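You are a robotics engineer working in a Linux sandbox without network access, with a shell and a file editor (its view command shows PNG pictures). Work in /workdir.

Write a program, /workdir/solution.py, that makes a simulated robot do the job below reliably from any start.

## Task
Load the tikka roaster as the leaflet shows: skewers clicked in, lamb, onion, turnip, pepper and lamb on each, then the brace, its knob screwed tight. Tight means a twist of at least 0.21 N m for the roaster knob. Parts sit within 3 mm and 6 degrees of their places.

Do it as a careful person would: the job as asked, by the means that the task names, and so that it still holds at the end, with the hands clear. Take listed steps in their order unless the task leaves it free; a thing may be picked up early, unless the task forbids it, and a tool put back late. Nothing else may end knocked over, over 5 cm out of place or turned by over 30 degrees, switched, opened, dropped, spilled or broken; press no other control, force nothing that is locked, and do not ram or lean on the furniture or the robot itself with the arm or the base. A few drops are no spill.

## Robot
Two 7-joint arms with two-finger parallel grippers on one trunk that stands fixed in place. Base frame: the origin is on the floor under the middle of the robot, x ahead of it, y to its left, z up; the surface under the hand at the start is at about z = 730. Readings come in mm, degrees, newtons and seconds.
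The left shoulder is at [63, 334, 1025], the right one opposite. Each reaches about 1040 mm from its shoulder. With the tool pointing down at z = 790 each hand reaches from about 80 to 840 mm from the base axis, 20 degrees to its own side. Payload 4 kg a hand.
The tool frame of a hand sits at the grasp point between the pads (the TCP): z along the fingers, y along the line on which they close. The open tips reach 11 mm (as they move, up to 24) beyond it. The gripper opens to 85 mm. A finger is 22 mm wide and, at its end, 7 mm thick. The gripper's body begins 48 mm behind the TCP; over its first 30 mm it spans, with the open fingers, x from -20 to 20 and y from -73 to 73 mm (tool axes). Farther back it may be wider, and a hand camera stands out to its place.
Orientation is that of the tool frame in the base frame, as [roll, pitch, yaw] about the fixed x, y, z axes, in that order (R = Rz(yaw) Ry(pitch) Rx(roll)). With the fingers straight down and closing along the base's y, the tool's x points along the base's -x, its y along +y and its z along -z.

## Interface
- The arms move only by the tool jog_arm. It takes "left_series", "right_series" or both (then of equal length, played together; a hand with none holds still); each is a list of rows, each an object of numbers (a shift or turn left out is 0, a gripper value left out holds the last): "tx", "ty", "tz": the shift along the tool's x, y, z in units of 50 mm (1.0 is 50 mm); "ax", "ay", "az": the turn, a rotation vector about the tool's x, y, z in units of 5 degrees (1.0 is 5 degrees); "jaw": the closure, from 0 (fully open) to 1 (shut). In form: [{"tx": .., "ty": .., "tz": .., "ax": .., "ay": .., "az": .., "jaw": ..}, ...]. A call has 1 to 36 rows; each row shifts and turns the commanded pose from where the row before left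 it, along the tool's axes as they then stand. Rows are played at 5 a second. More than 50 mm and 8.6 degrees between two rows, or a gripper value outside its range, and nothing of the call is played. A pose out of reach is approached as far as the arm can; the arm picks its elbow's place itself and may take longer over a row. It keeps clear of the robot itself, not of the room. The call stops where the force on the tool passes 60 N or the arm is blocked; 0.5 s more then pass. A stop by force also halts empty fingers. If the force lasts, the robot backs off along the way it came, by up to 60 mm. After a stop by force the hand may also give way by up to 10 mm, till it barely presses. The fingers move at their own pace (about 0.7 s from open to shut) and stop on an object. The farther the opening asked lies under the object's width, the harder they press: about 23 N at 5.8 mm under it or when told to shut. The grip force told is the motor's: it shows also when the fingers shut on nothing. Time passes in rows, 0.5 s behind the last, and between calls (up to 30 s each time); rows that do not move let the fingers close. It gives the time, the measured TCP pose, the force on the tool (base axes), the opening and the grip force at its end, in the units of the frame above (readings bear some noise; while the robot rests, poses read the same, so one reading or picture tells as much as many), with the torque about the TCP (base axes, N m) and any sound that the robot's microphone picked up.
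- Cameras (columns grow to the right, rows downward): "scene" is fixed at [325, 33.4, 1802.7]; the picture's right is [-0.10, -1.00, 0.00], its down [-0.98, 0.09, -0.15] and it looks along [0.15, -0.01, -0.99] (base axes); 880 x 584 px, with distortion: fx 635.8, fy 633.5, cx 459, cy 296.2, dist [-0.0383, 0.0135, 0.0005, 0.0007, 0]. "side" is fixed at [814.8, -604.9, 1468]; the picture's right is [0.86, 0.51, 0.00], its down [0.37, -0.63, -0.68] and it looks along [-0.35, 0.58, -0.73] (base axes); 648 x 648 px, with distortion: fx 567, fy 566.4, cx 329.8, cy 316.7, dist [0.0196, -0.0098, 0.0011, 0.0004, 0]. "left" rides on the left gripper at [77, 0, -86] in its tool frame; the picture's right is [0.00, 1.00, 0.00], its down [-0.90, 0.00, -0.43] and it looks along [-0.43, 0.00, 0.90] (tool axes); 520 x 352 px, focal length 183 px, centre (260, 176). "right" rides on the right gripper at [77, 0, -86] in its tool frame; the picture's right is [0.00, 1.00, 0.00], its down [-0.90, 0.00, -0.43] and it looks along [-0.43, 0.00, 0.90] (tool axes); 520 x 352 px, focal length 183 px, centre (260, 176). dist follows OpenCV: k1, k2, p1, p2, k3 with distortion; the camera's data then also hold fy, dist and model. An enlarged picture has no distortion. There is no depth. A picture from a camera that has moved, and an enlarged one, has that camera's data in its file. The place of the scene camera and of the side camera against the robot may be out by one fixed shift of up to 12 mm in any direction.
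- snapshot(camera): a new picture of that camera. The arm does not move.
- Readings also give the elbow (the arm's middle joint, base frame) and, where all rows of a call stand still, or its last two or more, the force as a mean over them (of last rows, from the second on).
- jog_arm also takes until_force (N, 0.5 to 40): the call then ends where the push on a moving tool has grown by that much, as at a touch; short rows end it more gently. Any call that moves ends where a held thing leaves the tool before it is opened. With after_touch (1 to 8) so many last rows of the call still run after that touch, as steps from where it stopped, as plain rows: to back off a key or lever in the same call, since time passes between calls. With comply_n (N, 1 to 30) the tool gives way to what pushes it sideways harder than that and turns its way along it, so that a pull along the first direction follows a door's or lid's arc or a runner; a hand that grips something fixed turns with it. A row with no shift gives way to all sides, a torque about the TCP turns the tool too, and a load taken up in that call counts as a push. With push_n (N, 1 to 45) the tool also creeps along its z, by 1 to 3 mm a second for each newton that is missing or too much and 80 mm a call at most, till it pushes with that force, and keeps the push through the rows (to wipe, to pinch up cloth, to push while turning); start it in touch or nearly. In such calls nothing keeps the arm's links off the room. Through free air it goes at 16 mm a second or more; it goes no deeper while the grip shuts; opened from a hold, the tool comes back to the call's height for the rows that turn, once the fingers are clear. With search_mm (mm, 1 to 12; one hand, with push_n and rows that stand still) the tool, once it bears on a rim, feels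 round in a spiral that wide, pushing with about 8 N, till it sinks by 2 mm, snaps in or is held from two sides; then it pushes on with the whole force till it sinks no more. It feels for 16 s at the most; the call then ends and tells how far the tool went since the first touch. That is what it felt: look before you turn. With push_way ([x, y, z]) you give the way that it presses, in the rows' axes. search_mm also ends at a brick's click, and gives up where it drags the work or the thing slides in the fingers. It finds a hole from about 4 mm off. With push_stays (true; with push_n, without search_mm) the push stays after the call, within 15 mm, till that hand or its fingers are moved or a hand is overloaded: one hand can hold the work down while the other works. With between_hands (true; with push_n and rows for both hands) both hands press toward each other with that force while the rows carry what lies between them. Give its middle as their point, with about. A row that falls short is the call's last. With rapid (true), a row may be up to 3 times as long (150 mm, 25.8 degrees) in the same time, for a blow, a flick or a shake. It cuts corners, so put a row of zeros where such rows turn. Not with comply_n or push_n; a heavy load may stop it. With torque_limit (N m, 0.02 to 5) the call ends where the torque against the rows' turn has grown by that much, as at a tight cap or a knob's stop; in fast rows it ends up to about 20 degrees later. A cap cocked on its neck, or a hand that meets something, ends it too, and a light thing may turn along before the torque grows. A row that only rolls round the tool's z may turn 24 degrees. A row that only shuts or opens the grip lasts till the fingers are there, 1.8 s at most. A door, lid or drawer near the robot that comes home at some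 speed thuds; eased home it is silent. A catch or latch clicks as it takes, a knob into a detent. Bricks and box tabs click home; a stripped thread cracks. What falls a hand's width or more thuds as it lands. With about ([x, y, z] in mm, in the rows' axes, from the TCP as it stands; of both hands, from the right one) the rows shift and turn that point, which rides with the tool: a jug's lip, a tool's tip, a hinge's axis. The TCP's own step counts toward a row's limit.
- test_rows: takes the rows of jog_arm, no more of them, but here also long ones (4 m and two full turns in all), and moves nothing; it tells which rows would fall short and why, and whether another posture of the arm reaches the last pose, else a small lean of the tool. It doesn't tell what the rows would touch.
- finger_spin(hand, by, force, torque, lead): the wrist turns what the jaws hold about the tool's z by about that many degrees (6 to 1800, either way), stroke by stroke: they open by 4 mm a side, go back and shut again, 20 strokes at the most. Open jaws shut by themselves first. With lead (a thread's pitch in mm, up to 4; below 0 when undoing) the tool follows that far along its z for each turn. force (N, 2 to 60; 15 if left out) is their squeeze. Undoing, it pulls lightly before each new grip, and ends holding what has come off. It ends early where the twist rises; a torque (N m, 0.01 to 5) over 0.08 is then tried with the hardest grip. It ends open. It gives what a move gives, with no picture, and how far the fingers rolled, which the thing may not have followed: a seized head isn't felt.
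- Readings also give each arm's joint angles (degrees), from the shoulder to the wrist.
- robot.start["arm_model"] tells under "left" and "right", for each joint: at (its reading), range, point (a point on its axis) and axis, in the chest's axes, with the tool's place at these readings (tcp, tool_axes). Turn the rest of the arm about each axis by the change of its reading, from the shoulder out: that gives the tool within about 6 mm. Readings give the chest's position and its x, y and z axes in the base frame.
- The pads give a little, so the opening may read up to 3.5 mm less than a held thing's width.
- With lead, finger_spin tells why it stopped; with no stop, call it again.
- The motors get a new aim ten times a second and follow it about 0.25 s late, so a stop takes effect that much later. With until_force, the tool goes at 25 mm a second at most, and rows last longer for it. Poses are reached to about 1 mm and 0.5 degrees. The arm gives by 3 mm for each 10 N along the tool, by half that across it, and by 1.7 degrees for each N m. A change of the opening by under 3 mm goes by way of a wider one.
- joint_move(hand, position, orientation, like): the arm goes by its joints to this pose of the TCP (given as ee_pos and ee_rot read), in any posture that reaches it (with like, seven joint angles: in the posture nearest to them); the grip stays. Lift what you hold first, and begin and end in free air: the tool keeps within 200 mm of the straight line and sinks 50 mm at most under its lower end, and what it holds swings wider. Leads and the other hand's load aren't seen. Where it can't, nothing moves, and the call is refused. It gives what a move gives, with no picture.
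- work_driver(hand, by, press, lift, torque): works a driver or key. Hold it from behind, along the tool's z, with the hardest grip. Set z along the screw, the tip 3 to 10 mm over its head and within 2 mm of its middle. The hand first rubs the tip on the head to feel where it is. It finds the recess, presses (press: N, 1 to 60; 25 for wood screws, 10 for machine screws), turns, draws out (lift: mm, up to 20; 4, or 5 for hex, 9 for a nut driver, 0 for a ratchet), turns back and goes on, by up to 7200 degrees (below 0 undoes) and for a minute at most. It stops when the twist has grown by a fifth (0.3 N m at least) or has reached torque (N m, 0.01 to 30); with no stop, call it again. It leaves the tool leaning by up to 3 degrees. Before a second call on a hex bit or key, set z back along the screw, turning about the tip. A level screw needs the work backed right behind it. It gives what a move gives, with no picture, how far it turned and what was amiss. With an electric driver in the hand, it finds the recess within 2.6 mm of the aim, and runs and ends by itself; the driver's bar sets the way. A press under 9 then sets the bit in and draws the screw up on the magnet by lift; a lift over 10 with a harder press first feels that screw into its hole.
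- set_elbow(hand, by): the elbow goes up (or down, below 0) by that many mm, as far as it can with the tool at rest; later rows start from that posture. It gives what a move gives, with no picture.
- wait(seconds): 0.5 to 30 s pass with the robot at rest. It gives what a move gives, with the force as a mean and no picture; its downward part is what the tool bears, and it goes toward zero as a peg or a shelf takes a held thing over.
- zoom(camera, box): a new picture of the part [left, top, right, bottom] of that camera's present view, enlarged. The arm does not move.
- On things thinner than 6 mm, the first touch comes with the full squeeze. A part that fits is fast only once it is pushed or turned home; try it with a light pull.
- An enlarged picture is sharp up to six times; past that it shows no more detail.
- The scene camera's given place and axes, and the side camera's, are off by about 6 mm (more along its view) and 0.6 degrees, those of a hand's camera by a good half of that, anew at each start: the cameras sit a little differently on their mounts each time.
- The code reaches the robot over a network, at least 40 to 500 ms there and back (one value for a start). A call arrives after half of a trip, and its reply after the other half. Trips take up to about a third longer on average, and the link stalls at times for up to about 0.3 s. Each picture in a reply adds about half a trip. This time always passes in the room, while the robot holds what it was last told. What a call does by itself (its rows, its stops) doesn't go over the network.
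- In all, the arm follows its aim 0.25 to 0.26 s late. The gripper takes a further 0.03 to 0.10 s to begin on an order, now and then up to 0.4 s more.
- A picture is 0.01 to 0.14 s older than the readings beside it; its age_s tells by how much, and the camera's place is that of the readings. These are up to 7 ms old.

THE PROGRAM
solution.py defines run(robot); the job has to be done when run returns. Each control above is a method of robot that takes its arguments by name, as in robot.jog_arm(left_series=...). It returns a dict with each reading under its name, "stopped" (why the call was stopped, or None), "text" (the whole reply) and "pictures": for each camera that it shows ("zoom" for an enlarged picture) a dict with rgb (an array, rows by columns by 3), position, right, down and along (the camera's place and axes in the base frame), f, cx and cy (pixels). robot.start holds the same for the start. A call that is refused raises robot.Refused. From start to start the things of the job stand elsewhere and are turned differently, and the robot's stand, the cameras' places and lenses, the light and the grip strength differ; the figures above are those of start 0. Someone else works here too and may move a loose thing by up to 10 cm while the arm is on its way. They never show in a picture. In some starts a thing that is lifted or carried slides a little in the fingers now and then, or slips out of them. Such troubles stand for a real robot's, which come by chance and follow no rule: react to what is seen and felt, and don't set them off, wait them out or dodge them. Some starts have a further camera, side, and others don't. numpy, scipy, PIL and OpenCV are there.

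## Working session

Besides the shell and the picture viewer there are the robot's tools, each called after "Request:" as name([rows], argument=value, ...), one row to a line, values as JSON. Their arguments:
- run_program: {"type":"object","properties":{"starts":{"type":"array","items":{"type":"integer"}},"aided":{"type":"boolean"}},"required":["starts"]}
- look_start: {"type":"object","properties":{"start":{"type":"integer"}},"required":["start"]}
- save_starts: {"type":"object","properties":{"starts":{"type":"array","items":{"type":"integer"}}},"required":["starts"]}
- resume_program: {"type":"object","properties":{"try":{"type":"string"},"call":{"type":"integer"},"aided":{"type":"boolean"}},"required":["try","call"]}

Start 0 reads:
t: 0.0
left_ee_pos: [526.0, 323.7, 1004.0]
left_ee_rot: [180.0, 0.0, 180.0]
left_force: [-0.5, 0.8, -0.4]
left_moment: [-0.01, -0.01, -0.03]
left_grip_width: 85.0
left_finger_force: 0.0
left_joint angles: [38.4, 32.6, 62.7, 86.2, -29.2, 79.0, -153.9]
left_elbow: [244.4, 192.2, 1376.8]
right_ee_pos: [517.4, -166.2, 1010.1]
right_ee_rot: [180.0, 0.0, 180.0]
right_force: [-0.5, -0.5, 0.2]
right_moment: [0.02, -0.03, 0.0]
right_grip_width: 85.0
right_finger_force: 0.0
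right_joint angles: [-4.8, 31.5, -41.2, 78.7, 20.6, 77.4, 143.3]
right_elbow: [274.6, -355.8, 1386.8]
chest position: [-0.1, 0.1, 1024.7]
chest axes: [[1.0, 0.0004, 0.0], [-0.0004, 1.0, 0.0], [0.0, 0.0, 1.0]]
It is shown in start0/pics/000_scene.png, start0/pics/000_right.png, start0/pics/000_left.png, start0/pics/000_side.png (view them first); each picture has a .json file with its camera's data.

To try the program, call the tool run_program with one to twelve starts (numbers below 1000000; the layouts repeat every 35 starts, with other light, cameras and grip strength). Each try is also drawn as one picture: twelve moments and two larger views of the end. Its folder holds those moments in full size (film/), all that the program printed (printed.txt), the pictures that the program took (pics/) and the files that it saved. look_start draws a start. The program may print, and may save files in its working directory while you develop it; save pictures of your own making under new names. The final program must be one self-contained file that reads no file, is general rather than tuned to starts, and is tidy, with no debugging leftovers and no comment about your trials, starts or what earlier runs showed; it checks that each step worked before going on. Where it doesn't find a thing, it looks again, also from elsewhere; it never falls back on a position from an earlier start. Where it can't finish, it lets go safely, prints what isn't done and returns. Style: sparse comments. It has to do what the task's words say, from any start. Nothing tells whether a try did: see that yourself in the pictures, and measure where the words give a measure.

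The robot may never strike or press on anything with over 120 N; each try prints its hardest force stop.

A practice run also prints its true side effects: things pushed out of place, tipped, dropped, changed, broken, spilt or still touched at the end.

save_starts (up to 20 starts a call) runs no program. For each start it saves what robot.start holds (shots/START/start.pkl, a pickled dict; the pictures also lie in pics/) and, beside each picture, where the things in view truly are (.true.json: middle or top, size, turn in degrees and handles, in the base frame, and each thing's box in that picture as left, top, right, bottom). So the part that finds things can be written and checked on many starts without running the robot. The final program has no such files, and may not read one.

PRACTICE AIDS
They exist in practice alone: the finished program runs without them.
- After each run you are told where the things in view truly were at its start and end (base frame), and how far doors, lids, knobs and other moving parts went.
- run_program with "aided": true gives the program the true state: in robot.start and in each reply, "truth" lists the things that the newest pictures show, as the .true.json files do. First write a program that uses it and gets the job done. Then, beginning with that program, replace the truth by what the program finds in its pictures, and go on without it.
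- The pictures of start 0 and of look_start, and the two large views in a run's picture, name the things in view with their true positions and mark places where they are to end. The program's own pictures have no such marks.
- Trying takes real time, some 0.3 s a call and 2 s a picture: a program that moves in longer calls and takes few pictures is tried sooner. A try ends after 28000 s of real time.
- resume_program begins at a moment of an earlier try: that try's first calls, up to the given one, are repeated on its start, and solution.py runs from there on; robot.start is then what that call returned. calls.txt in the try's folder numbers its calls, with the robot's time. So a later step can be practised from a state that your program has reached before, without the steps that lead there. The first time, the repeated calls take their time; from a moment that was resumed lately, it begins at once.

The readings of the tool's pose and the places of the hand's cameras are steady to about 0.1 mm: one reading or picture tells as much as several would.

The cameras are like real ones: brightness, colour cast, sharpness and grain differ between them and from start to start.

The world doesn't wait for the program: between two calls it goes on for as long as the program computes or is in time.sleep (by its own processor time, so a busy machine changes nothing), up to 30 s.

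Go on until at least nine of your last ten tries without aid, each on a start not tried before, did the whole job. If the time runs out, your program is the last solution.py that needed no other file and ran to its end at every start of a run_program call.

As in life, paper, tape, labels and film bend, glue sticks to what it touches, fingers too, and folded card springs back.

```bash
cd /workdir; ls -laR . | head -50; for f in start0/pics/*.json; do echo $f; cat $f; echo; done; nproc; free -g; python3 -V; pip list 2>/dev/null
```

```text
.:
total 16
drwxr-xr-x  4 agent agent 4096 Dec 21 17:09 .
drwxr-xr-x 22 root  root  4096 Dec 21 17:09 ..
drwxr-xr-x  2 agent agent 4096 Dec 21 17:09 pics
drwxr-xr-x  3 agent agent 4096 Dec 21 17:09 start0

./pics:
total 8
drwxr-xr-x 2 agent agent 4096 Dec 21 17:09 .
drwxr-xr-x 4 agent agent 4096 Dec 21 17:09 ..

./start0:
total 12
drwxr-xr-x 3 agent agent 4096 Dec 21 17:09 .
drwxr-xr-x 4 agent agent 4096 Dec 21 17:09 ..
drwxr-xr-x 2 agent agent 4096 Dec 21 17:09 pics

./start0/pics:
total 1692
drwxr-xr-x 2 agent agent   4096 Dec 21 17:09 .
drwxr-xr-x 3 agent agent   4096 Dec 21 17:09 ..
-rw-r--r-- 1 agent agent    194 Jan  1  1970 000_left.json
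-rw-r--r-- 1 agent agent 258666 Jan  1  1970 000_left.png
-rw-r--r-- 1 agent agent    195 Jan  1  1970 000_right.json
-rw-r--r-- 1 agent agent 278695 Jan  1  1970 000_right.png
-rw-r--r-- 1 agent agent    273 Jan  1  1970 000_scene.json
-rw-r--r-- 1 agent agent 618188 Jan  1  1970 000_scene.png
-rw-r--r-- 1 agent agent    272 Jan  1  1970 000_side.json
-rw-r--r-- 1 agent agent 544363 Jan  1  1970 000_side.png
start0/pics/000_left.json
{"position": [449.3, 324.0, 1090.7], "right": [-0.0011, 1.0, -0.0003], "down": [0.9024, 0.0012, 0.4307], "along": [0.4307, 0.0003, -0.9024], "f": 183.2, "cx": 260.0, "cy": 176.0, "age_s": 0.022}
start0/pics/000_right.json
{"position": [441.3, -166.7, 1096.4], "right": [-0.0011, 1.0, -0.0004], "down": [0.9026, 0.0012, 0.4303], "along": [0.4303, 0.0001, -0.9026], "f": 183.2, "cx": 260.0, "cy": 176.0, "age_s": 0.013}
start0/pics/000_scene.json
{"position": [325.0, 33.4, 1802.7], "right": [-0.096, -0.9954, 0.0], "down": [-0.9839, 0.0949, -0.1512], "along": [0.1506, -0.0145, -0.9885], "f": 635.8, "cx": 459.0, "cy": 296.2, "fy": 633.5, "dist": [-0.0383, 0.0135, 0.0005, 0.0007, 0], "model": "radial", "age_s": 0.106}
start0/pics/000_side.json
{"position": [814.8, -604.9, 1468.0], "right": [0.86, 0.5102, 0.0], "down": [0.3748, -0.6318, -0.6785], "along": [-0.3462, 0.5836, -0.7346], "f": 567.0, "cx": 329.8, "cy": 316.7, "fy": 566.4, "dist": [0.0196, -0.0098, 0.0011, 0.0004, 0], "model": "radial", "age_s": 0.063}
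2
               total        used        free      shared  buff/cache   available
Mem:               3           0           3           0           0           3
Swap:              0           0           0
Python 3.13.15
```

View /workdir/start0/pics/000_scene.png

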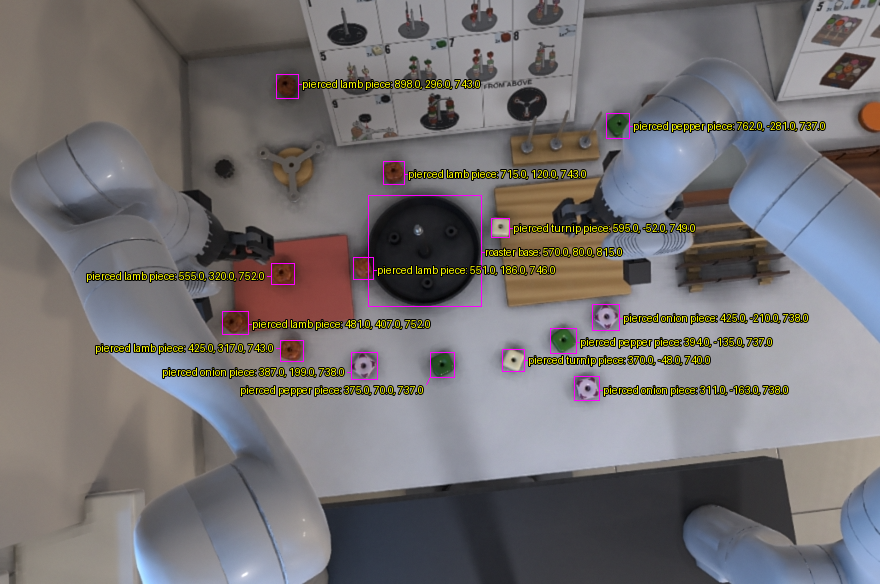

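View /workdir/start0/pics/000_side.png

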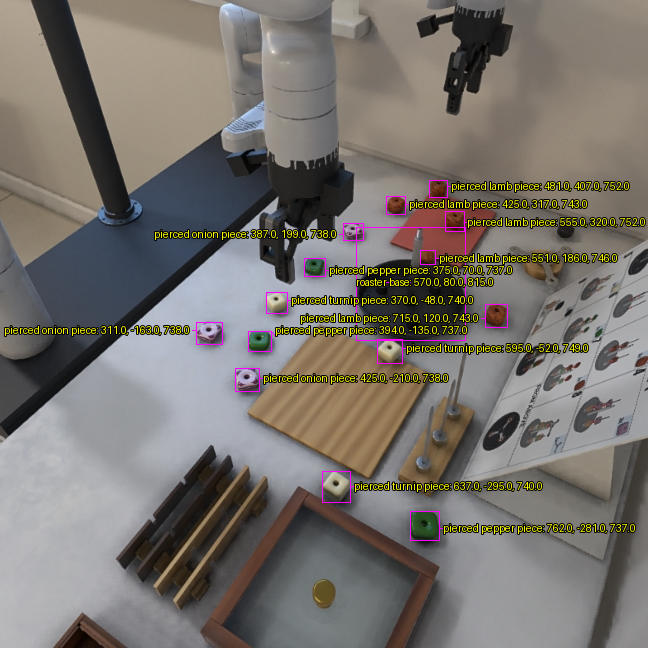

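View /workdir/start0/pics/000_right.png

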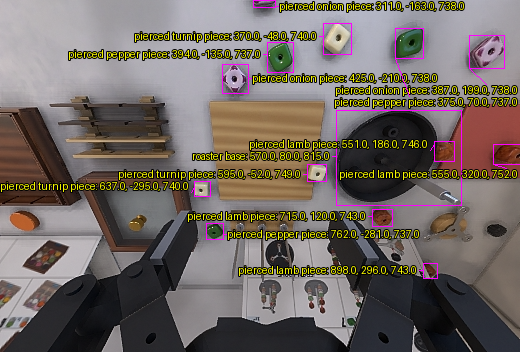

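View /workdir/start0/pics/000_left.png

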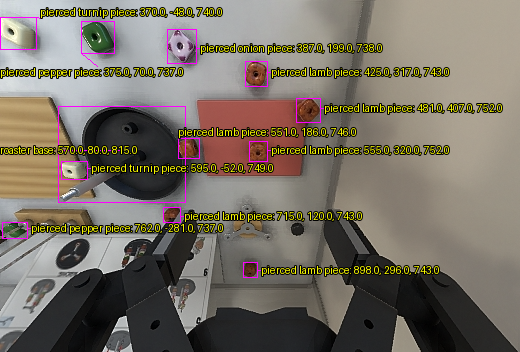

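Request:
save_starts(starts=[0,1,2,3,4,5,6,7,8,9,10,11,12,13,14,15,16,17,18,19])

```text
shots/0: start.pkl, pics/000_scene.true.json, pics/000_right.true.json, pics/000_left.true.json, pics/000_side.true.json
shots/1: start.pkl, pics/000_scene.true.json, pics/000_right.true.json, pics/000_left.true.json, pics/000_side.true.json
shots/2: start.pkl, pics/000_scene.true.json, pics/000_right.true.json, pics/000_left.true.json, pics/000_side.true.json
shots/3: start.pkl, pics/000_scene.true.json, pics/000_right.true.json, pics/000_left.true.json, pics/000_side.true.json
shots/4: start.pkl, pics/000_scene.true.json, pics/000_right.true.json, pics/000_left.true.json, pics/000_side.true.json
shots/5: start.pkl, pics/000_scene.true.json, pics/000_right.true.json, pics/000_left.true.json, pics/000_side.true.json
shots/6: start.pkl, pics/000_scene.true.json, pics/000_right.true.json, pics/000_left.true.json, pics/000_side.true.json
shots/7: start.pkl, pics/000_scene.true.json, pics/000_right.true.json, pics/000_left.true.json, pics/000_side.true.json
shots/8: start.pkl, pics/000_scene.true.json, pics/000_right.true.json, pics/000_left.true.json, pics/000_side.true.json
shots/9: start.pkl, pics/000_scene.true.json, pics/000_right.true.json, pics/000_left.true.json, pics/000_side.true.json
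shots/10: start.pkl, pics/000_scene.true.json, pics/000_right.true.json, pics/000_left.true.json, pics/000_side.true.json
shots/11: start.pkl, pics/000_scene.true.json, pics/000_right.true.json, pics/000_left.true.json, pics/000_side.true.json
shots/12: start.pkl, pics/000_scene.true.json, pics/000_right.true.json, pics/000_left.true.json, pics/000_side.true.json
shots/13: start.pkl, pics/000_scene.true.json, pics/000_right.true.json, pics/000_left.true.json, pics/000_side.true.json
shots/14: start.pkl, pics/000_scene.true.json, pics/000_right.true.json, pics/000_left.true.json, pics/000_side.true.json
shots/15: start.pkl, pics/000_scene.true.json, pics/000_right.true.json, pics/000_left.true.json, pics/000_side.true.json
shots/16: start.pkl, pics/000_scene.true.json, pics/000_right.true.json, pics/000_left.true.json, pics/000_side.true.json
shots/17: start.pkl, pics/000_scene.true.json, pics/000_right.true.json, pics/000_left.true.json, pics/000_side.true.json
shots/18: start.pkl, pics/000_scene.true.json, pics/000_right.true.json, pics/000_left.true.json, pics/000_side.true.json
shots/19: start.pkl, pics/000_scene.true.json, pics/000_right.true.json, pics/000_left.true.json, pics/000_side.true.json
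```

```bash
cd /workdir; ls -R shots | head -40; cat shots/0/pics/*scene.true.json; python3 -c "
import numpy, scipy, cv2, PIL; print(numpy.__version__, scipy.__version__, cv2.__version__, PIL.__version__)
import importlib
for m in ['matplotlib','sklearn','torch','skimage','numba','mujoco']:
    try: importlib.import_module(m); print(m,'ok')
    except Exception as e: print(m,'no')
"; which gcc g++ cc
```

```text
shots:
0
1
10
11
12
13
14
15
16
17
18
19
2
3
4
5
6
7
8
9

shots/0:
pics
start.pkl

shots/0/pics:
000_left.json
000_left.png
000_left.true.json
000_right.json
000_right.png
000_right.true.json
000_scene.json
000_scene.png
000_scene.true.json
000_side.json
000_side.png
000_side.true.json

{"time_s": 0.0, "things": [{"name": "roaster base", "centre": [570.0, 80.0, 815.0], "size": [192.0, 192.0, 170.0], "yaw": -90.0, "tilt": 0, "foot_top_z": [730.0, 900.0], "box": [368, 195, 481, 306]}, {"name": "pierced lamb piece", "centre": [551.0, 186.0, 746.0], "size": [34.0, 33.0, 26.0], "yaw": -168.0, "tilt": 90, "foot_top_z": [729.0, 764.0], "box": [353, 257, 373, 279]}, {"name": "pierced lamb piece", "centre": [481.0, 407.0, 752.0], "size": [34.0, 33.0, 26.0], "yaw": -137.0, "tilt": 0, "foot_top_z": [739.0, 765.0], "box": [222, 311, 248, 334]}, {"name": "pierced lamb piece", "centre": [555.0, 320.0, 752.0], "size": [34.0, 33.0, 26.0], "yaw": -94.0, "tilt": 0, "foot_top_z": [739.0, 765.0], "box": [271, 263, 294, 284]}, {"name": "pierced onion piece", "centre": [425.0, -210.0, 738.0], "size": [34.0, 34.0, 16.0], "yaw": -45.0, "tilt": 0, "foot_top_z": [730.0, 746.0], "box": [592, 304, 619, 330]}, {"name": "pierced onion piece", "centre": [311.0, -163.0, 738.0], "size": [34.0, 34.0, 16.0], "yaw": -173.0, "tilt": 0, "foot_top_z": [730.0, 746.0], "box": [574, 376, 599, 400]}, {"name":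 "pierced onion piece", "centre": [387.0, 199.0, 738.0], "size": [34.0, 34.0, 16.0], "yaw": 138.0, "tilt": 0, "foot_top_z": [730.0, 746.0], "box": [351, 352, 377, 379]}, {"name": "pierced turnip piece", "centre": [637.0, -295.0, 740.0], "size": [30.0, 31.0, 21.0], "yaw": 175.0, "tilt": 0, "foot_top_z": [730.0, 751.0]}, {"name": "pierced turnip piece", "centre": [370.0, -48.0, 740.0], "size": [30.0, 31.0, 21.0], "yaw": -120.0, "tilt": 0, "foot_top_z": [730.0, 751.0], "box": [502, 349, 524, 371]}, {"name": "pierced turnip piece", "centre": [595.0, -52.0, 749.0], "size": [30.0, 31.0, 21.0], "yaw": 170.0, "tilt": 0, "foot_top_z": [739.0, 760.0], "box": [491, 218, 509, 237]}, {"name": "pierced pepper piece", "centre": [375.0, 70.0, 737.0], "size": [35.0, 36.0, 15.0], "yaw": -163.0, "tilt": 0, "foot_top_z": [730.0, 745.0], "box": [430, 352, 454, 377]}, {"name": "pierced pepper piece", "centre": [762.0, -281.0, 737.0], "size": [35.0, 36.0, 15.0], "yaw": -62.0, "tilt": 0, "foot_top_z": [730.0, 745.0], "box": [606, 113, 629, 138]}, {"name": "pierced pepper piece", "centre": [394.0, -135.0, 737.0], "size": [35.0, 36.0, 15.0], "yaw": -63.0, "tilt": 0, "foot_top_z": [730.0, 745.0], "box": [550, 328, 576, 353]}, {"name": "pierced lamb piece", "centre": [425.0, 317.0, 743.0], "size": [34.0, 33.0, 26.0], "yaw": 166.0, "tilt": 0, "foot_top_z": [730.0, 756.0], "box": [280, 340, 303, 361]}, {"name": "pierced lamb piece", "centre": [715.0, 120.0, 743.0], "size": [34.0, 33.0, 26.0], "yaw": 99.0, "tilt": 0, "foot_top_z": [730.0, 756.0], "box": [383, 161, 404, 184]}, {"name": "pierced lamb piece", "centre": [898.0, 296.0, 743.0], "size": [34.0, 33.0, 26.0], "yaw": -24.0, "tilt": 0, "foot_top_z": [730.0, 756.0], "box": [276, 74, 298, 98]}]}2.3.5 1.16.1 4.12.0 12.3.0
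matplotlib no
sklearn no
torch no
skimage no
numba no
mujoco okwhich: no gcc in (/usr/local/sbin:/usr/local/bin:/usr/sbin:/usr/bin:/sbin:/bin)
which: no g++ in (/usr/local/sbin:/usr/local/bin:/usr/sbin:/usr/bin:/sbin:/bin)
which: no cc in (/usr/local/sbin:/usr/local/bin:/usr/sbin:/usr/bin:/sbin:/bin)
```

Request:
save_starts(starts=[20,21,22,23,24,25,26,27,28,29,30,31,32,33,34])

```text
shots/20: start.pkl, pics/000_scene.true.json, pics/000_right.true.json, pics/000_left.true.json, pics/000_side.true.json
shots/21: start.pkl, pics/000_scene.true.json, pics/000_right.true.json, pics/000_left.true.json, pics/000_side.true.json
shots/22: start.pkl, pics/000_scene.true.json, pics/000_right.true.json, pics/000_left.true.json, pics/000_side.true.json
shots/23: start.pkl, pics/000_scene.true.json, pics/000_right.true.json, pics/000_left.true.json, pics/000_side.true.json
shots/24: start.pkl, pics/000_scene.true.json, pics/000_right.true.json, pics/000_left.true.json, pics/000_side.true.json
shots/25: start.pkl, pics/000_scene.true.json, pics/000_right.true.json, pics/000_left.true.json, pics/000_side.true.json
shots/26: start.pkl, pics/000_scene.true.json, pics/000_right.true.json, pics/000_left.true.json, pics/000_side.true.json
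shots/27: start.pkl, pics/000_scene.true.json, pics/000_right.true.json, pics/000_left.true.json, pics/000_side.true.json
shots/28: start.pkl, pics/000_scene.true.json, pics/000_right.true.json, pics/000_left.true.json, pics/000_side.true.json
shots/29: start.pkl, pics/000_scene.true.json, pics/000_right.true.json, pics/000_left.true.json, pics/000_side.true.json
shots/30: start.pkl, pics/000_scene.true.json, pics/000_right.true.json, pics/000_left.true.json, pics/000_side.true.json
shots/31: start.pkl, pics/000_scene.true.json, pics/000_right.true.json, pics/000_left.true.json, pics/000_side.true.json
shots/32: start.pkl, pics/000_scene.true.json, pics/000_right.true.json, pics/000_left.true.json, pics/000_side.true.json
shots/33: start.pkl, pics/000_scene.true.json, pics/000_right.true.json, pics/000_left.true.json, pics/000_side.true.json
shots/34: start.pkl, pics/000_scene.true.json, pics/000_right.true.json, pics/000_left.true.json, pics/000_side.true.json
```

```bash
cd /workdir; python3 -c "
import pickle,numpy as np
s=pickle.load(open('shots/0/start.pkl','rb'))
def show(d,ind=0):
    for k,v in d.items():
        if isinstance(v,dict): print(' '*ind+k+':'); show(v,ind+2)
        elif isinstance(v,np.ndarray) and v.size>20: print(' '*ind,k,v.shape,v.dtype)
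        else: print(' '*ind,k,repr(v))
show(s)
"; for i in 1 2 3; do cat shots/$i/pics/*scene.true.json; echo; done
```

```text
 stopped None
 text 't: 0.0\nleft_ee_pos: [526.0, 323.7, 1004.0]\nleft_ee_rot: [180.0, 0.0, 180.0]\nleft_force: [-0.5, 0.8, -0.4]\nleft_moment: [-0.01, -0.01, -0.03]\nleft_grip_width: 85.0\nleft_finger_force: 0.0\nleft_joint angles: [38.4, 32.6, 62.7, 86.2, -29.2, 79.0, -153.9]\nleft_elbow: [244.4, 192.2, 1376.8]\nright_ee_pos: [517.4, -166.2, 1010.1]\nright_ee_rot: [180.0, 0.0, 180.0]\nright_force: [-0.5, -0.5, 0.2]\nright_moment: [0.02, -0.03, 0.0]\nright_grip_width: 85.0\nright_finger_force: 0.0\nright_joint angles: [-4.8, 31.5, -41.2, 78.7, 20.6, 77.4, 143.3]\nright_elbow: [274.6, -355.8, 1386.8]\nchest position: [-0.1, 0.1, 1024.7]\nchest axes: [[1.0, 0.0004, 0.0], [-0.0004, 1.0, 0.0], [0.0, 0.0, 1.0]]'
 t 0.0
 left_ee_pos [526.0, 323.7, 1004.0]
 left_ee_rot [180.0, 0.0, 180.0]
 left_force [-0.5, 0.8, -0.4]
 left_moment [-0.01, -0.01, -0.03]
 left_grip_width 85.0
 left_finger_force 0.0
 left_joint angles [38.4, 32.6, 62.7, 86.2, -29.2, 79.0, -153.9]
 left_elbow [244.4, 192.2, 1376.8]
 right_ee_pos [517.4, -166.2, 1010.1]
 right_ee_rot [180.0, 0.0, 180.0]
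 right_force [-0.5, -0.5, 0.2]
 right_moment [0.02, -0.03, 0.0]
 right_grip_width 85.0
 right_finger_force 0.0
 right_joint angles [-4.8, 31.5, -41.2, 78.7, 20.6, 77.4, 143.3]
 right_elbow [274.6, -355.8, 1386.8]
 chest position [-0.1, 0.1, 1024.7]
 chest axes [[1.0, 0.0004, 0.0], [-0.0004, 1.0, 0.0], [0.0, 0.0, 1.0]]
pictures:
  scene:
     position array([ 325. ,   33.4, 1802.7])
     right array([-0.096 , -0.9954,  0.    ])
     down array([-0.9839,  0.0949, -0.1512])
     along array([ 0.1506, -0.0145, -0.9885])
     f 635.8
     cx 459.0
     cy 296.2
     fy 633.5
     dist array([-0.0383,  0.0135,  0.0005,  0.0007,  0.    ])
     model 'radial'
     age_s 0.106
     rgb (584, 880, 3) uint8
  right:
     position array([ 441.3, -166.7, 1096.4])
     right array([-1.1e-03,  1.0e+00, -4.0e-04])
     down array([0.9026, 0.0012, 0.4303])
     along array([ 4.303e-01,  1.000e-04, -9.026e-01])
     f 183.2
     cx 260.0
     cy 176.0
     age_s 0.013
     rgb (352, 520, 3) uint8
  left:
     position array([ 449.3,  324. , 1090.7])
     right array([-1.1e-03,  1.0e+00, -3.0e-04])
     down array([0.9024, 0.0012, 0.4307])
     along array([ 4.307e-01,  3.000e-04, -9.024e-01])
     f 183.2
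     cx 260.0
     cy 176.0
     age_s 0.022
     rgb (352, 520, 3) uint8
  side:
     position array([ 814.8, -604.9, 1468. ])
     right array([0.86  , 0.5102, 0.    ])
     down array([ 0.3748, -0.6318, -0.6785])
     along array([-0.3462,  0.5836, -0.7346])
     f 567.0
     cx 329.8
     cy 316.7
     fy 566.4
     dist array([ 0.0196, -0.0098,  0.0011,  0.0004,  0.    ])
     model 'radial'
     age_s 0.063
     rgb (648, 648, 3) uint8
arm_model:
  left:
     at [38.43, 32.58, 62.67, 86.17, -29.17, 78.99, -153.9]
     range [[-175.0, 175.0], [-126.0, 126.0], [-175.0, 175.0], [2.0, 145.0], [-175.0, 175.0], [-117.0, 117.0], [-175.0, 175.0]]
     point [[60.0, 330.0, -128.4], [63.3, 334.2, 0.0], [156.1, 268.8, 177.3], [246.7, 193.1, 351.5], [432.4, 277.9, 308.8], [525.8, 323.5, 288.6], [526.0, 323.4, 121.1]]
     axis [[0.0, 0.0, -1.0], [0.6216, 0.7834, 0.0], [0.4219, -0.3347, 0.8426], [-0.301, 0.8249, 0.4784], [0.8815, 0.4321, -0.1904], [-0.4402, 0.8979, -0.0001], [0.0006, 0.0002, -1.0]]
     slides [False, False, False, False, False, False, False]
     tcp [526.1, 323.4, -20.9]
     tool_axes [[-1.0, -0.0002, -0.0006], [-0.0002, 1.0, 0.0002], [0.0006, 0.0002, -1.0]]
  right:
     at [-4.8, 31.45, -41.24, 78.73, 20.65, 77.4, 143.33]
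     range [[-175.0, 175.0], [-126.0, 126.0], [-175.0, 175.0], [2.0, 145.0], [-175.0, 175.0], [-117.0, 117.0], [-175.0, 175.0]]
     point [[60.0, -330.0, -128.4], [59.6, -335.4, 0.0], [168.4, -350.9, 179.5], [274.6, -355.0, 361.1], [434.6, -228.4, 317.9], [517.4, -166.5, 294.8], [517.3, -166.3, 127.3]]
     axis [[0.0, 0.0, 1.0], [0.0836, 0.9965, 0.0], [-0.52, 0.0436, -0.8531], [-0.4975, 0.7963, 0.344], [-0.7826, -0.5831, 0.218], [-0.5975, 0.8019, -0.0001], [-0.0001, 0.0, 1.0]]
     slides [False, False, False, False, False, False, False]
     tcp [517.3, -166.3, -14.7]
     tool_axes [[-1.0, -0.0004, -0.0001], [-0.0004, 1.0, 0.0], [0.0001, 0.0, -1.0]]
{"time_s": 0.0, "things": [{"name": "roaster base", "centre": [561.0, 71.0, 815.0], "size": [192.0, 192.0, 170.0], "yaw": -93.0, "tilt": 0, "foot_top_z": [730.0, 900.0], "box": [419, 225, 522, 328]}, {"name": "pierced lamb piece", "centre": [400.0, 283.0, 743.0], "size": [34.0, 33.0, 26.0], "yaw": 8.0, "tilt": 0, "foot_top_z": [730.0, 756.0], "box": [521, 142, 541, 164]}, {"name": "pierced lamb piece", "centre": [408.0, 375.0, 743.0], "size": [34.0, 33.0, 26.0], "yaw": -141.0, "tilt": 0, "foot_top_z": [730.0, 756.0], "box": [566, 126, 586, 147]}, {"name": "pierced lamb piece", "centre": [658.0, 430.0, 747.0], "size": [34.0, 33.0, 26.0], "yaw": 108.0, "tilt": 88, "foot_top_z": [728.0, 766.0], "box": [654, 227, 674, 247]}, {"name": "pierced onion piece", "centre": [523.0, -250.0, 747.0], "size": [34.0, 34.0, 16.0], "yaw": -101.0, "tilt": 0, "foot_top_z": [739.0, 755.0], "box": [296, 327, 317, 346]}, {"name": "pierced onion piece", "centre": [852.0, -256.0, 738.0], "size": [34.0, 34.0, 16.0], "yaw": 148.0, "tilt": 0, "foot_top_z": [730.0, 746.0], "box": [372, 487, 392, 508]}, {"name": "pierced onion piece", "centre": [500.0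, -151.0, 747.0], "size": [34.0, 34.0, 16.0], "yaw": 151.0, "tilt": 0, "foot_top_z": [739.0, 755.0], "box": [339, 291, 359, 310]}, {"name": "pierced turnip piece", "centre": [619.0, -292.0, 740.0], "size": [30.0, 31.0, 21.0], "yaw": 93.0, "tilt": 0, "foot_top_z": [730.0, 751.0], "box": [298, 381, 320, 402]}, {"name": "pierced turnip piece", "centre": [707.0, 188.0, 740.0], "size": [30.0, 31.0, 21.0], "yaw": -72.0, "tilt": 0, "foot_top_z": [730.0, 751.0], "box": [551, 308, 572, 329]}, {"name": "pierced turnip piece", "centre": [365.0, 90.0, 740.0], "size": [30.0, 31.0, 21.0], "yaw": -115.0, "tilt": 0, "foot_top_z": [730.0, 751.0], "box": [425, 173, 441, 191]}, {"name": "pierced pepper piece", "centre": [412.0, -27.0, 737.0], "size": [35.0, 36.0, 15.0], "yaw": 35.0, "tilt": 0, "foot_top_z": [730.0, 745.0], "box": [377, 220, 399, 242]}, {"name": "pierced pepper piece", "centre": [412.0, -220.0, 737.0], "size": [35.0, 36.0, 15.0], "yaw": -104.0, "tilt": 0, "foot_top_z": [730.0, 745.0]}, {"name": "pierced pepper piece", "centre": [497.0, -87.0, 746.0], "size": [35.0, 36.0, 15.0], "yaw": -11.0, "tilt": 0, "foot_top_z": [739.0, 754.0], "box": [368, 273, 390, 295]}, {"name": "pierced lamb piece", "centre": [375.0, 155.0, 743.0], "size": [34.0, 33.0, 26.0], "yaw": -143.0, "tilt": 0, "foot_top_z": [730.0, 756.0], "box": [456, 160, 475, 181]}, {"name": "pierced lamb piece", "centre": [601.0, 276.0, 752.0], "size": [34.0, 33.0, 26.0], "yaw": -122.0, "tilt": 0, "foot_top_z": [739.0, 765.0], "box": [568, 237, 588, 256]}, {"name": "pierced lamb piece", "centre": [541.0, 316.0, 752.0], "size": [34.0, 33.0, 26.0], "yaw": 27.0, "tilt": 0, "foot_top_z": [739.0, 765.0], "box": [572, 198, 593, 219]}]}
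{"time_s": 0.0, "things": [{"name": "roaster base", "centre": [570.0, 130.0, 815.0], "size": [192.0, 192.0, 170.0], "yaw": -90.0, "tilt": 0, "foot_top_z": [730.0, 900.0], "box": [390, 195, 485, 285]}, {"name": "pierced lamb piece", "centre": [508.0, 361.0, 752.0], "size": [34.0, 33.0, 26.0], "yaw": 12.0, "tilt": 0, "foot_top_z": [739.0, 765.0], "box": [311, 240, 329, 259]}, {"name": "pierced lamb piece", "centre": [341.0, 316.0, 743.0], "size": [34.0, 33.0, 26.0], "yaw": -135.0, "tilt": 0, "foot_top_z": [730.0, 756.0], "box": [314, 324, 334, 344]}, {"name": "pierced lamb piece", "centre": [709.0, 482.0, 743.0], "size": [34.0, 33.0, 26.0], "yaw": 148.0, "tilt": 0, "foot_top_z": [730.0, 756.0], "box": [276, 142, 297, 162]}, {"name": "pierced onion piece", "centre": [716.0, 99.0, 738.0], "size": [34.0, 34.0, 16.0], "yaw": 45.0, "tilt": 0, "foot_top_z": [730.0, 746.0], "box": [455, 169, 475, 189]}, {"name": "pierced onion piece", "centre": [620.0, -244.0, 738.0], "size": [34.0, 34.0, 16.0], "yaw": 40.0, "tilt": 0, "foot_top_z": [730.0, 746.0], "box": [612, 238, 632, 259]}, {"name": "pierced onion piece", "centre": [515.0, -76.0, 747.0], "size": [34.0, 34.0, 16.0], "yaw": 74.0, "tilt": 0, "foot_top_z": [739.0, 755.0], "box": [523, 273, 542, 289]}, {"name": "pierced turnip piece", "centre": [675.0, -116.0, 747.0], "size": [30.0, 31.0, 21.0], "yaw": 49.0, "tilt": 30, "foot_top_z": [727.0, 767.0]}, {"name": "pierced turnip piece", "centre": [721.0, 8.0, 740.0], "size": [30.0, 31.0, 21.0], "yaw": -154.0, "tilt": 0, "foot_top_z": [730.0, 751.0], "box": [499, 174, 516, 192]}, {"name": "pierced turnip piece", "centre": [538.0, -246.0, 740.0], "size": [30.0, 31.0, 21.0], "yaw": 85.0, "tilt": 0, "foot_top_z": [730.0, 751.0], "box": [609, 278, 625, 295]}, {"name": "pierced pepper piece",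 "centre": [351.0, 19.0, 737.0], "size": [35.0, 36.0, 15.0], "yaw": 174.0, "tilt": 0, "foot_top_z": [730.0, 745.0], "box": [463, 346, 483, 365]}, {"name": "pierced pepper piece", "centre": [404.0, 148.0, 737.0], "size": [35.0, 36.0, 15.0], "yaw": -159.0, "tilt": 0, "foot_top_z": [730.0, 745.0], "box": [404, 309, 423, 328]}, {"name": "pierced pepper piece", "centre": [386.0, -245.0, 737.0], "size": [35.0, 36.0, 15.0], "yaw": 52.0, "tilt": 0, "foot_top_z": [730.0, 745.0], "box": [597, 350, 619, 372]}, {"name": "pierced lamb piece", "centre": [529.0, 279.0, 752.0], "size": [34.0, 33.0, 26.0], "yaw": 72.0, "tilt": 0, "foot_top_z": [739.0, 765.0], "box": [351, 237, 371, 256]}, {"name": "pierced lamb piece", "centre": [423.0, 388.0, 743.0], "size": [34.0, 33.0, 26.0], "yaw": 66.0, "tilt": 0, "foot_top_z": [730.0, 756.0], "box": [289, 278, 309, 298]}, {"name": "pierced lamb piece", "centre": [602.0, 340.0, 752.0], "size": [34.0, 33.0, 26.0], "yaw": -115.0, "tilt": 0, "foot_top_z": [739.0, 765.0], "box": [330, 198, 350, 216]}]}
{"time_s": 0.0, "things": [{"name": "roaster base", "centre": [557.0, 74.0, 815.0], "size": [192.0, 192.0, 170.0], "yaw": -93.0, "tilt": 0, "foot_top_z": [730.0, 900.0], "box": [408, 242, 504, 336]}, {"name": "pierced lamb piece", "centre": [580.0, 357.0, 752.0], "size": [34.0, 33.0, 26.0], "yaw": -140.0, "tilt": 0, "foot_top_z": [739.0, 765.0], "box": [326, 210, 345, 229]}, {"name": "pierced lamb piece", "centre": [675.0, 434.0, 743.0], "size": [34.0, 33.0, 26.0], "yaw": 80.0, "tilt": 0, "foot_top_z": [730.0, 756.0], "box": [316, 158, 335, 178]}, {"name": "pierced lamb piece", "centre": [340.0, 348.0, 743.0], "size": [34.0, 33.0, 26.0], "yaw": 127.0, "tilt": 0, "foot_top_z": [730.0, 756.0], "box": [273, 322, 290, 337]}, {"name": "pierced onion piece", "centre":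 [654.0, -103.0, 747.0], "size": [34.0, 34.0, 16.0], "yaw": -26.0, "tilt": 0, "foot_top_z": [739.0, 755.0], "box": [545, 272, 568, 295]}, {"name": "pierced onion piece", "centre": [643.0, -172.0, 747.0], "size": [34.0, 34.0, 16.0], "yaw": 153.0, "tilt": 0, "foot_top_z": [739.0, 755.0], "box": [574, 292, 597, 314]}, {"name": "pierced onion piece", "centre": [536.0, -267.0, 744.0], "size": [34.0, 34.0, 16.0], "yaw": 177.0, "tilt": 28, "foot_top_z": [728.0, 759.0], "box": [602, 362, 612, 366]}, {"name": "pierced turnip piece", "centre": [364.0, -202.0, 740.0], "size": [30.0, 31.0, 21.0], "yaw": -57.0, "tilt": 0, "foot_top_z": [730.0, 751.0], "box": [534, 431, 552, 448]}, {"name": "pierced turnip piece", "centre": [343.0, -87.0, 740.0], "size": [30.0, 31.0, 21.0], "yaw": 81.0, "tilt": 0, "foot_top_z": [730.0, 751.0], "box": [474, 413, 494, 433]}, {"name": "pierced turnip piece", "centre": [700.0, 129.0, 740.0], "size": [30.0, 31.0, 21.0], "yaw": -78.0, "tilt": 0, "foot_top_z": [730.0, 751.0], "box": [453, 208, 469, 226]}, {"name": "pierced pepper piece", "centre": [349.0, 80.0, 737.0], "size": [35.0, 36.0, 15.0], "yaw": 176.0, "tilt": 0, "foot_top_z": [730.0, 745.0], "box": [396, 372, 418, 393]}, {"name": "pierced pepper piece", "centre": [505.0, -154.0, 746.0], "size": [35.0, 36.0, 15.0], "yaw": -88.0, "tilt": 0, "foot_top_z": [739.0, 754.0], "box": [539, 351, 560, 372]}, {"name": "pierced pepper piece", "centre": [413.0, -14.0, 737.0], "size": [35.0, 36.0, 15.0], "yaw": -10.0, "tilt": 0, "foot_top_z": [730.0, 745.0], "box": [454, 363, 476, 385]}, {"name": "pierced lamb piece", "centre": [407.0, 243.0, 743.0], "size": [34.0, 33.0, 26.0], "yaw": 64.0, "tilt": 0, "foot_top_z": [730.0, 756.0], "box": [336, 310, 356, 329]}, {"name": "pierced lamb piece", "centre": [646.0, 310.0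, 743.0], "size": [34.0, 33.0, 26.0], "yaw": -169.0, "tilt": 0, "foot_top_z": [730.0, 756.0], "box": [363, 194, 380, 214]}, {"name": "pierced lamb piece", "centre": [402.0, 182.0, 743.0], "size": [34.0, 33.0, 26.0], "yaw": 170.0, "tilt": 0, "foot_top_z": [730.0, 756.0], "box": [362, 325, 382, 346]}]}
```

View /workdir/shots/0/pics/000_scene.png

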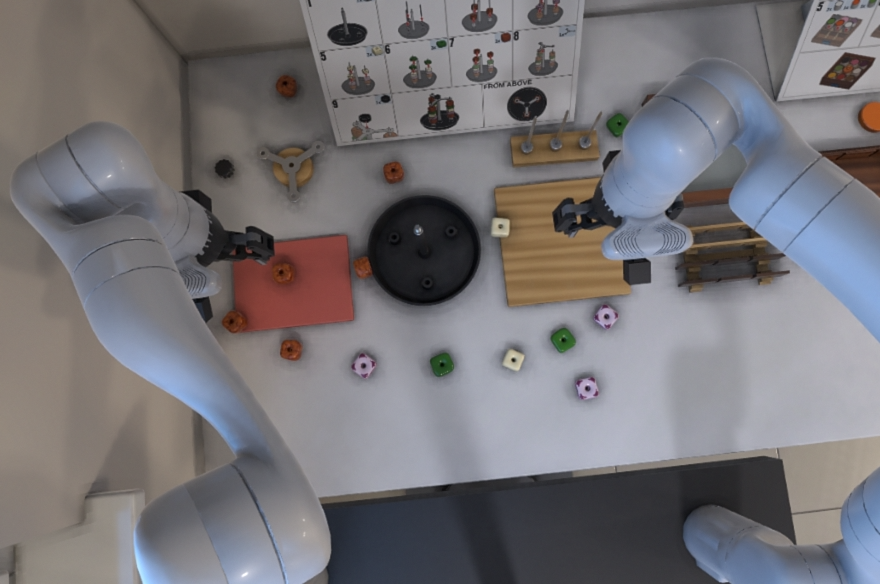

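```bash
cd /workdir; mkdir -p dev v; cat > dev/truthtab.py <<'E'
import json,glob,collections
import numpy as np
names=collections.Counter()
for i in range(35):
    T=json.load(open(f'shots/{i}/pics/000_scene.true.json'))['things']
    for t in T: names[t['name']]+=1
    b=[t for t in T if t['name']=='roaster base'][0]
    P=[t for t in T if 'piece' in t['name']]
    c=np.array([t['centre'] for t in P])
    D=np.linalg.norm(c[:,None,:2]-c[None,:,:2],axis=2)+np.eye(len(c))*1e3
    print(i,len(T),b['centre'],b['yaw'],'x',c[:,0].min(),c[:,0].max(),'y',c[:,1].min(),c[:,1].max(),'mind %.0f'%D.min(), 'base %.0f'%np.linalg.norm(c[:,:2]-b['centre'][:2],axis=1).min(),[(t['name'].split()[1],t['tilt'],t['centre'][2]) for t in P if t['tilt']>0])
print(names)
E
python3 dev/truthtab.py
python3 - <<'E'
from PIL import Image
import glob
for k in range(0,36,4):
    M=Image.new('RGB',(1760,1168))
    for j in range(4):
        if k+j<35:
            im=Image.open(f'/workdir/shots/{k+j}/pics/000_scene.png'); print(k+j,im.size,end=';')
            M.paste(im,((j%2)*880,(j//2)*584))
    M.save(f'/workdir/v/m{k}.jpg',quality=90)
E
```

```text
0 16 [570.0, 80.0, 815.0] -90.0 x 311.0 898.0 y -295.0 407.0 mind 81 base 108 [('lamb', 90, 746.0)]
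1 16 [561.0, 71.0, 815.0] -93.0 x 365.0 852.0 y -292.0 430.0 mind 64 base 170 [('lamb', 88, 747.0)]
2 16 [570.0, 130.0, 815.0] -90.0 x 341.0 721.0 y -246.0 482.0 mind 82 base 149 [('turnip', 30, 747.0)]
3 16 [557.0, 74.0, 815.0] -93.0 x 340.0 700.0 y -267.0 434.0 mind 61 base 153 [('onion', 28, 744.0)]
4 16 [566.0, 84.0, 815.0] -86.0 x 327.0 851.0 y -307.0 432.0 mind 68 base 144 [('turnip', 23, 745.0)]
5 16 [570.0, 80.0, 815.0] -90.0 x 349.0 759.0 y -282.0 420.0 mind 65 base 128 [('lamb', 24, 747.0), ('turnip', 90, 745.0)]
6 16 [563.0, 77.0, 815.0] -88.0 x 334.0 807.0 y -265.0 426.0 mind 63 base 169 [('turnip', 90, 745.0)]
7 16 [570.0, 80.0, 815.0] -90.0 x 309.0 769.0 y -295.0 439.0 mind 67 base 138 []
8 16 [570.0, 88.0, 815.0] -89.0 x 333.0 845.0 y -273.0 433.0 mind 77 base 144 []
9 16 [565.0, 86.0, 815.0] 3.0 x 328.0 867.0 y -302.0 432.0 mind 70 base 150 [('turnip', 90, 745.0), ('lamb', 92, 747.0)]
10 16 [579.0, 131.0, 815.0] -89.0 x 302.0 895.0 y -219.0 485.0 mind 65 base 134 []
11 16 [617.0, 89.0, 815.0] 177.0 x 356.0 650.0 y -296.0 456.0 mind 53 base 198 []
12 16 [585.0, 92.0, 815.0] -94.0 x 348.0 782.0 y -305.0 452.0 mind 77 base 145 [('lamb', 92, 747.0)]
13 16 [570.0, 80.0, 815.0] -90.0 x 335.0 817.0 y -301.0 438.0 mind 59 base 138 []
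14 16 [587.0, 87.0, 815.0] -90.0 x 363.0 706.0 y -271.0 425.0 mind 63 base 161 [('lamb', 21, 747.0), ('turnip', 27, 745.0)]
15 16 [570.0, 80.0, 815.0] -90.0 x 278.0 776.0 y -287.0 450.0 mind 66 base 153 [('turnip', 90, 745.0)]
16 16 [587.0, 73.0, 815.0] -95.0 x 297.0 731.0 y -297.0 450.0 mind 80 base 144 []
17 16 [573.0, 73.0, 815.0] -90.0 x 315.0 826.0 y -301.0 460.0 mind 89 base 167 []
18 16 [584.0, 81.0, 815.0] 90.0 x 338.0 741.0 y -247.0 403.0 mind 71 base 157 []
19 16 [553.0, 72.0, 815.0] -180.0 x 314.0 848.0 y -303.0 441.0 mind 70 base 166 [('turnip', 27, 746.0)]
20 16 [590.0, 83.0, 815.0] -91.0 x 314.0 830.0 y -280.0 455.0 mind 68 base 171 [('onion', 36, 745.0)]
21 16 [561.0, 73.0, 815.0] -91.0 x 339.0 814.0 y -303.0 436.0 mind 63 base 157 []
22 16 [570.0, 80.0, 815.0] -90.0 x 276.0 812.0 y -302.0 429.0 mind 64 base 127 [('onion', 28, 745.0), ('lamb', 59, 748.0), ('lamb', 88, 747.0)]
23 16 [570.0, 75.0, 815.0] -93.0 x 284.0 872.0 y -299.0 383.0 mind 62 base 160 [('lamb', 24, 747.0)]
24 16 [571.0, 72.0, 815.0] -85.0 x 301.0 740.0 y -298.0 442.0 mind 68 base 155 []
25 16 [569.0, 79.0, 815.0] -87.0 x 297.0 881.0 y -308.0 421.0 mind 72 base 155 [('turnip', 180, 740.0)]
26 16 [545.0, 83.0, 815.0] 84.0 x 309.0 880.0 y -297.0 444.0 mind 65 base 162 []
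27 16 [570.0, 80.0, 815.0] -90.0 x 358.0 862.0 y -301.0 438.0 mind 64 base 163 [('lamb', 92, 747.0)]
28 16 [569.0, 87.0, 815.0] -87.0 x 326.0 730.0 y -278.0 439.0 mind 68 base 150 [('onion', 25, 744.0)]
29 16 [566.0, 75.0, 815.0] -89.0 x 346.0 848.0 y -293.0 429.0 mind 53 base 142 [('turnip', 180, 740.0)]
30 16 [570.0, 80.0, 815.0] -90.0 x 286.0 717.0 y -290.0 457.0 mind 68 base 159 [('turnip', 26, 746.0)]
31 16 [571.0, 198.0, 815.0] -90.0 x 302.0 799.0 y -199.0 522.0 mind 66 base 169 []
32 16 [414.0, 81.0, 815.0] 175.0 x 325.0 729.0 y -304.0 416.0 mind 62 base 141 []
33 16 [570.0, 80.0, 815.0] -90.0 x 300.0 846.0 y -292.0 459.0 mind 67 base 136 []
34 16 [570.0, 130.0, 815.0] -90.0 x 377.0 818.0 y -251.0 504.0 mind 97 base 137 [('lamb', 88, 746.0)]
Counter({'pierced lamb piece': 210, 'pierced onion piece': 105, 'pierced turnip piece': 105, 'pierced pepper piece': 105, 'roaster base': 35})
0 (880, 584);1 (880, 584);2 (880, 584);3 (880, 584);4 (880, 584);5 (880, 584);6 (880, 584);7 (880, 584);8 (880, 584);9 (880, 584);10 (880, 584);11 (880, 584);12 (880, 584);13 (880, 584);14 (880, 584);15 (880, 584);16 (880, 584);17 (880, 584);18 (880, 584);19 (880, 584);20 (880, 584);21 (880, 584);22 (880, 584);23 (880, 584);24 (880, 584);25 (880, 584);26 (880, 584);27 (880, 584);28 (880, 584);29 (880, 584);30 (880, 584);31 (880, 584);32 (880, 584);33 (880, 584);34 (880, 584);
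```

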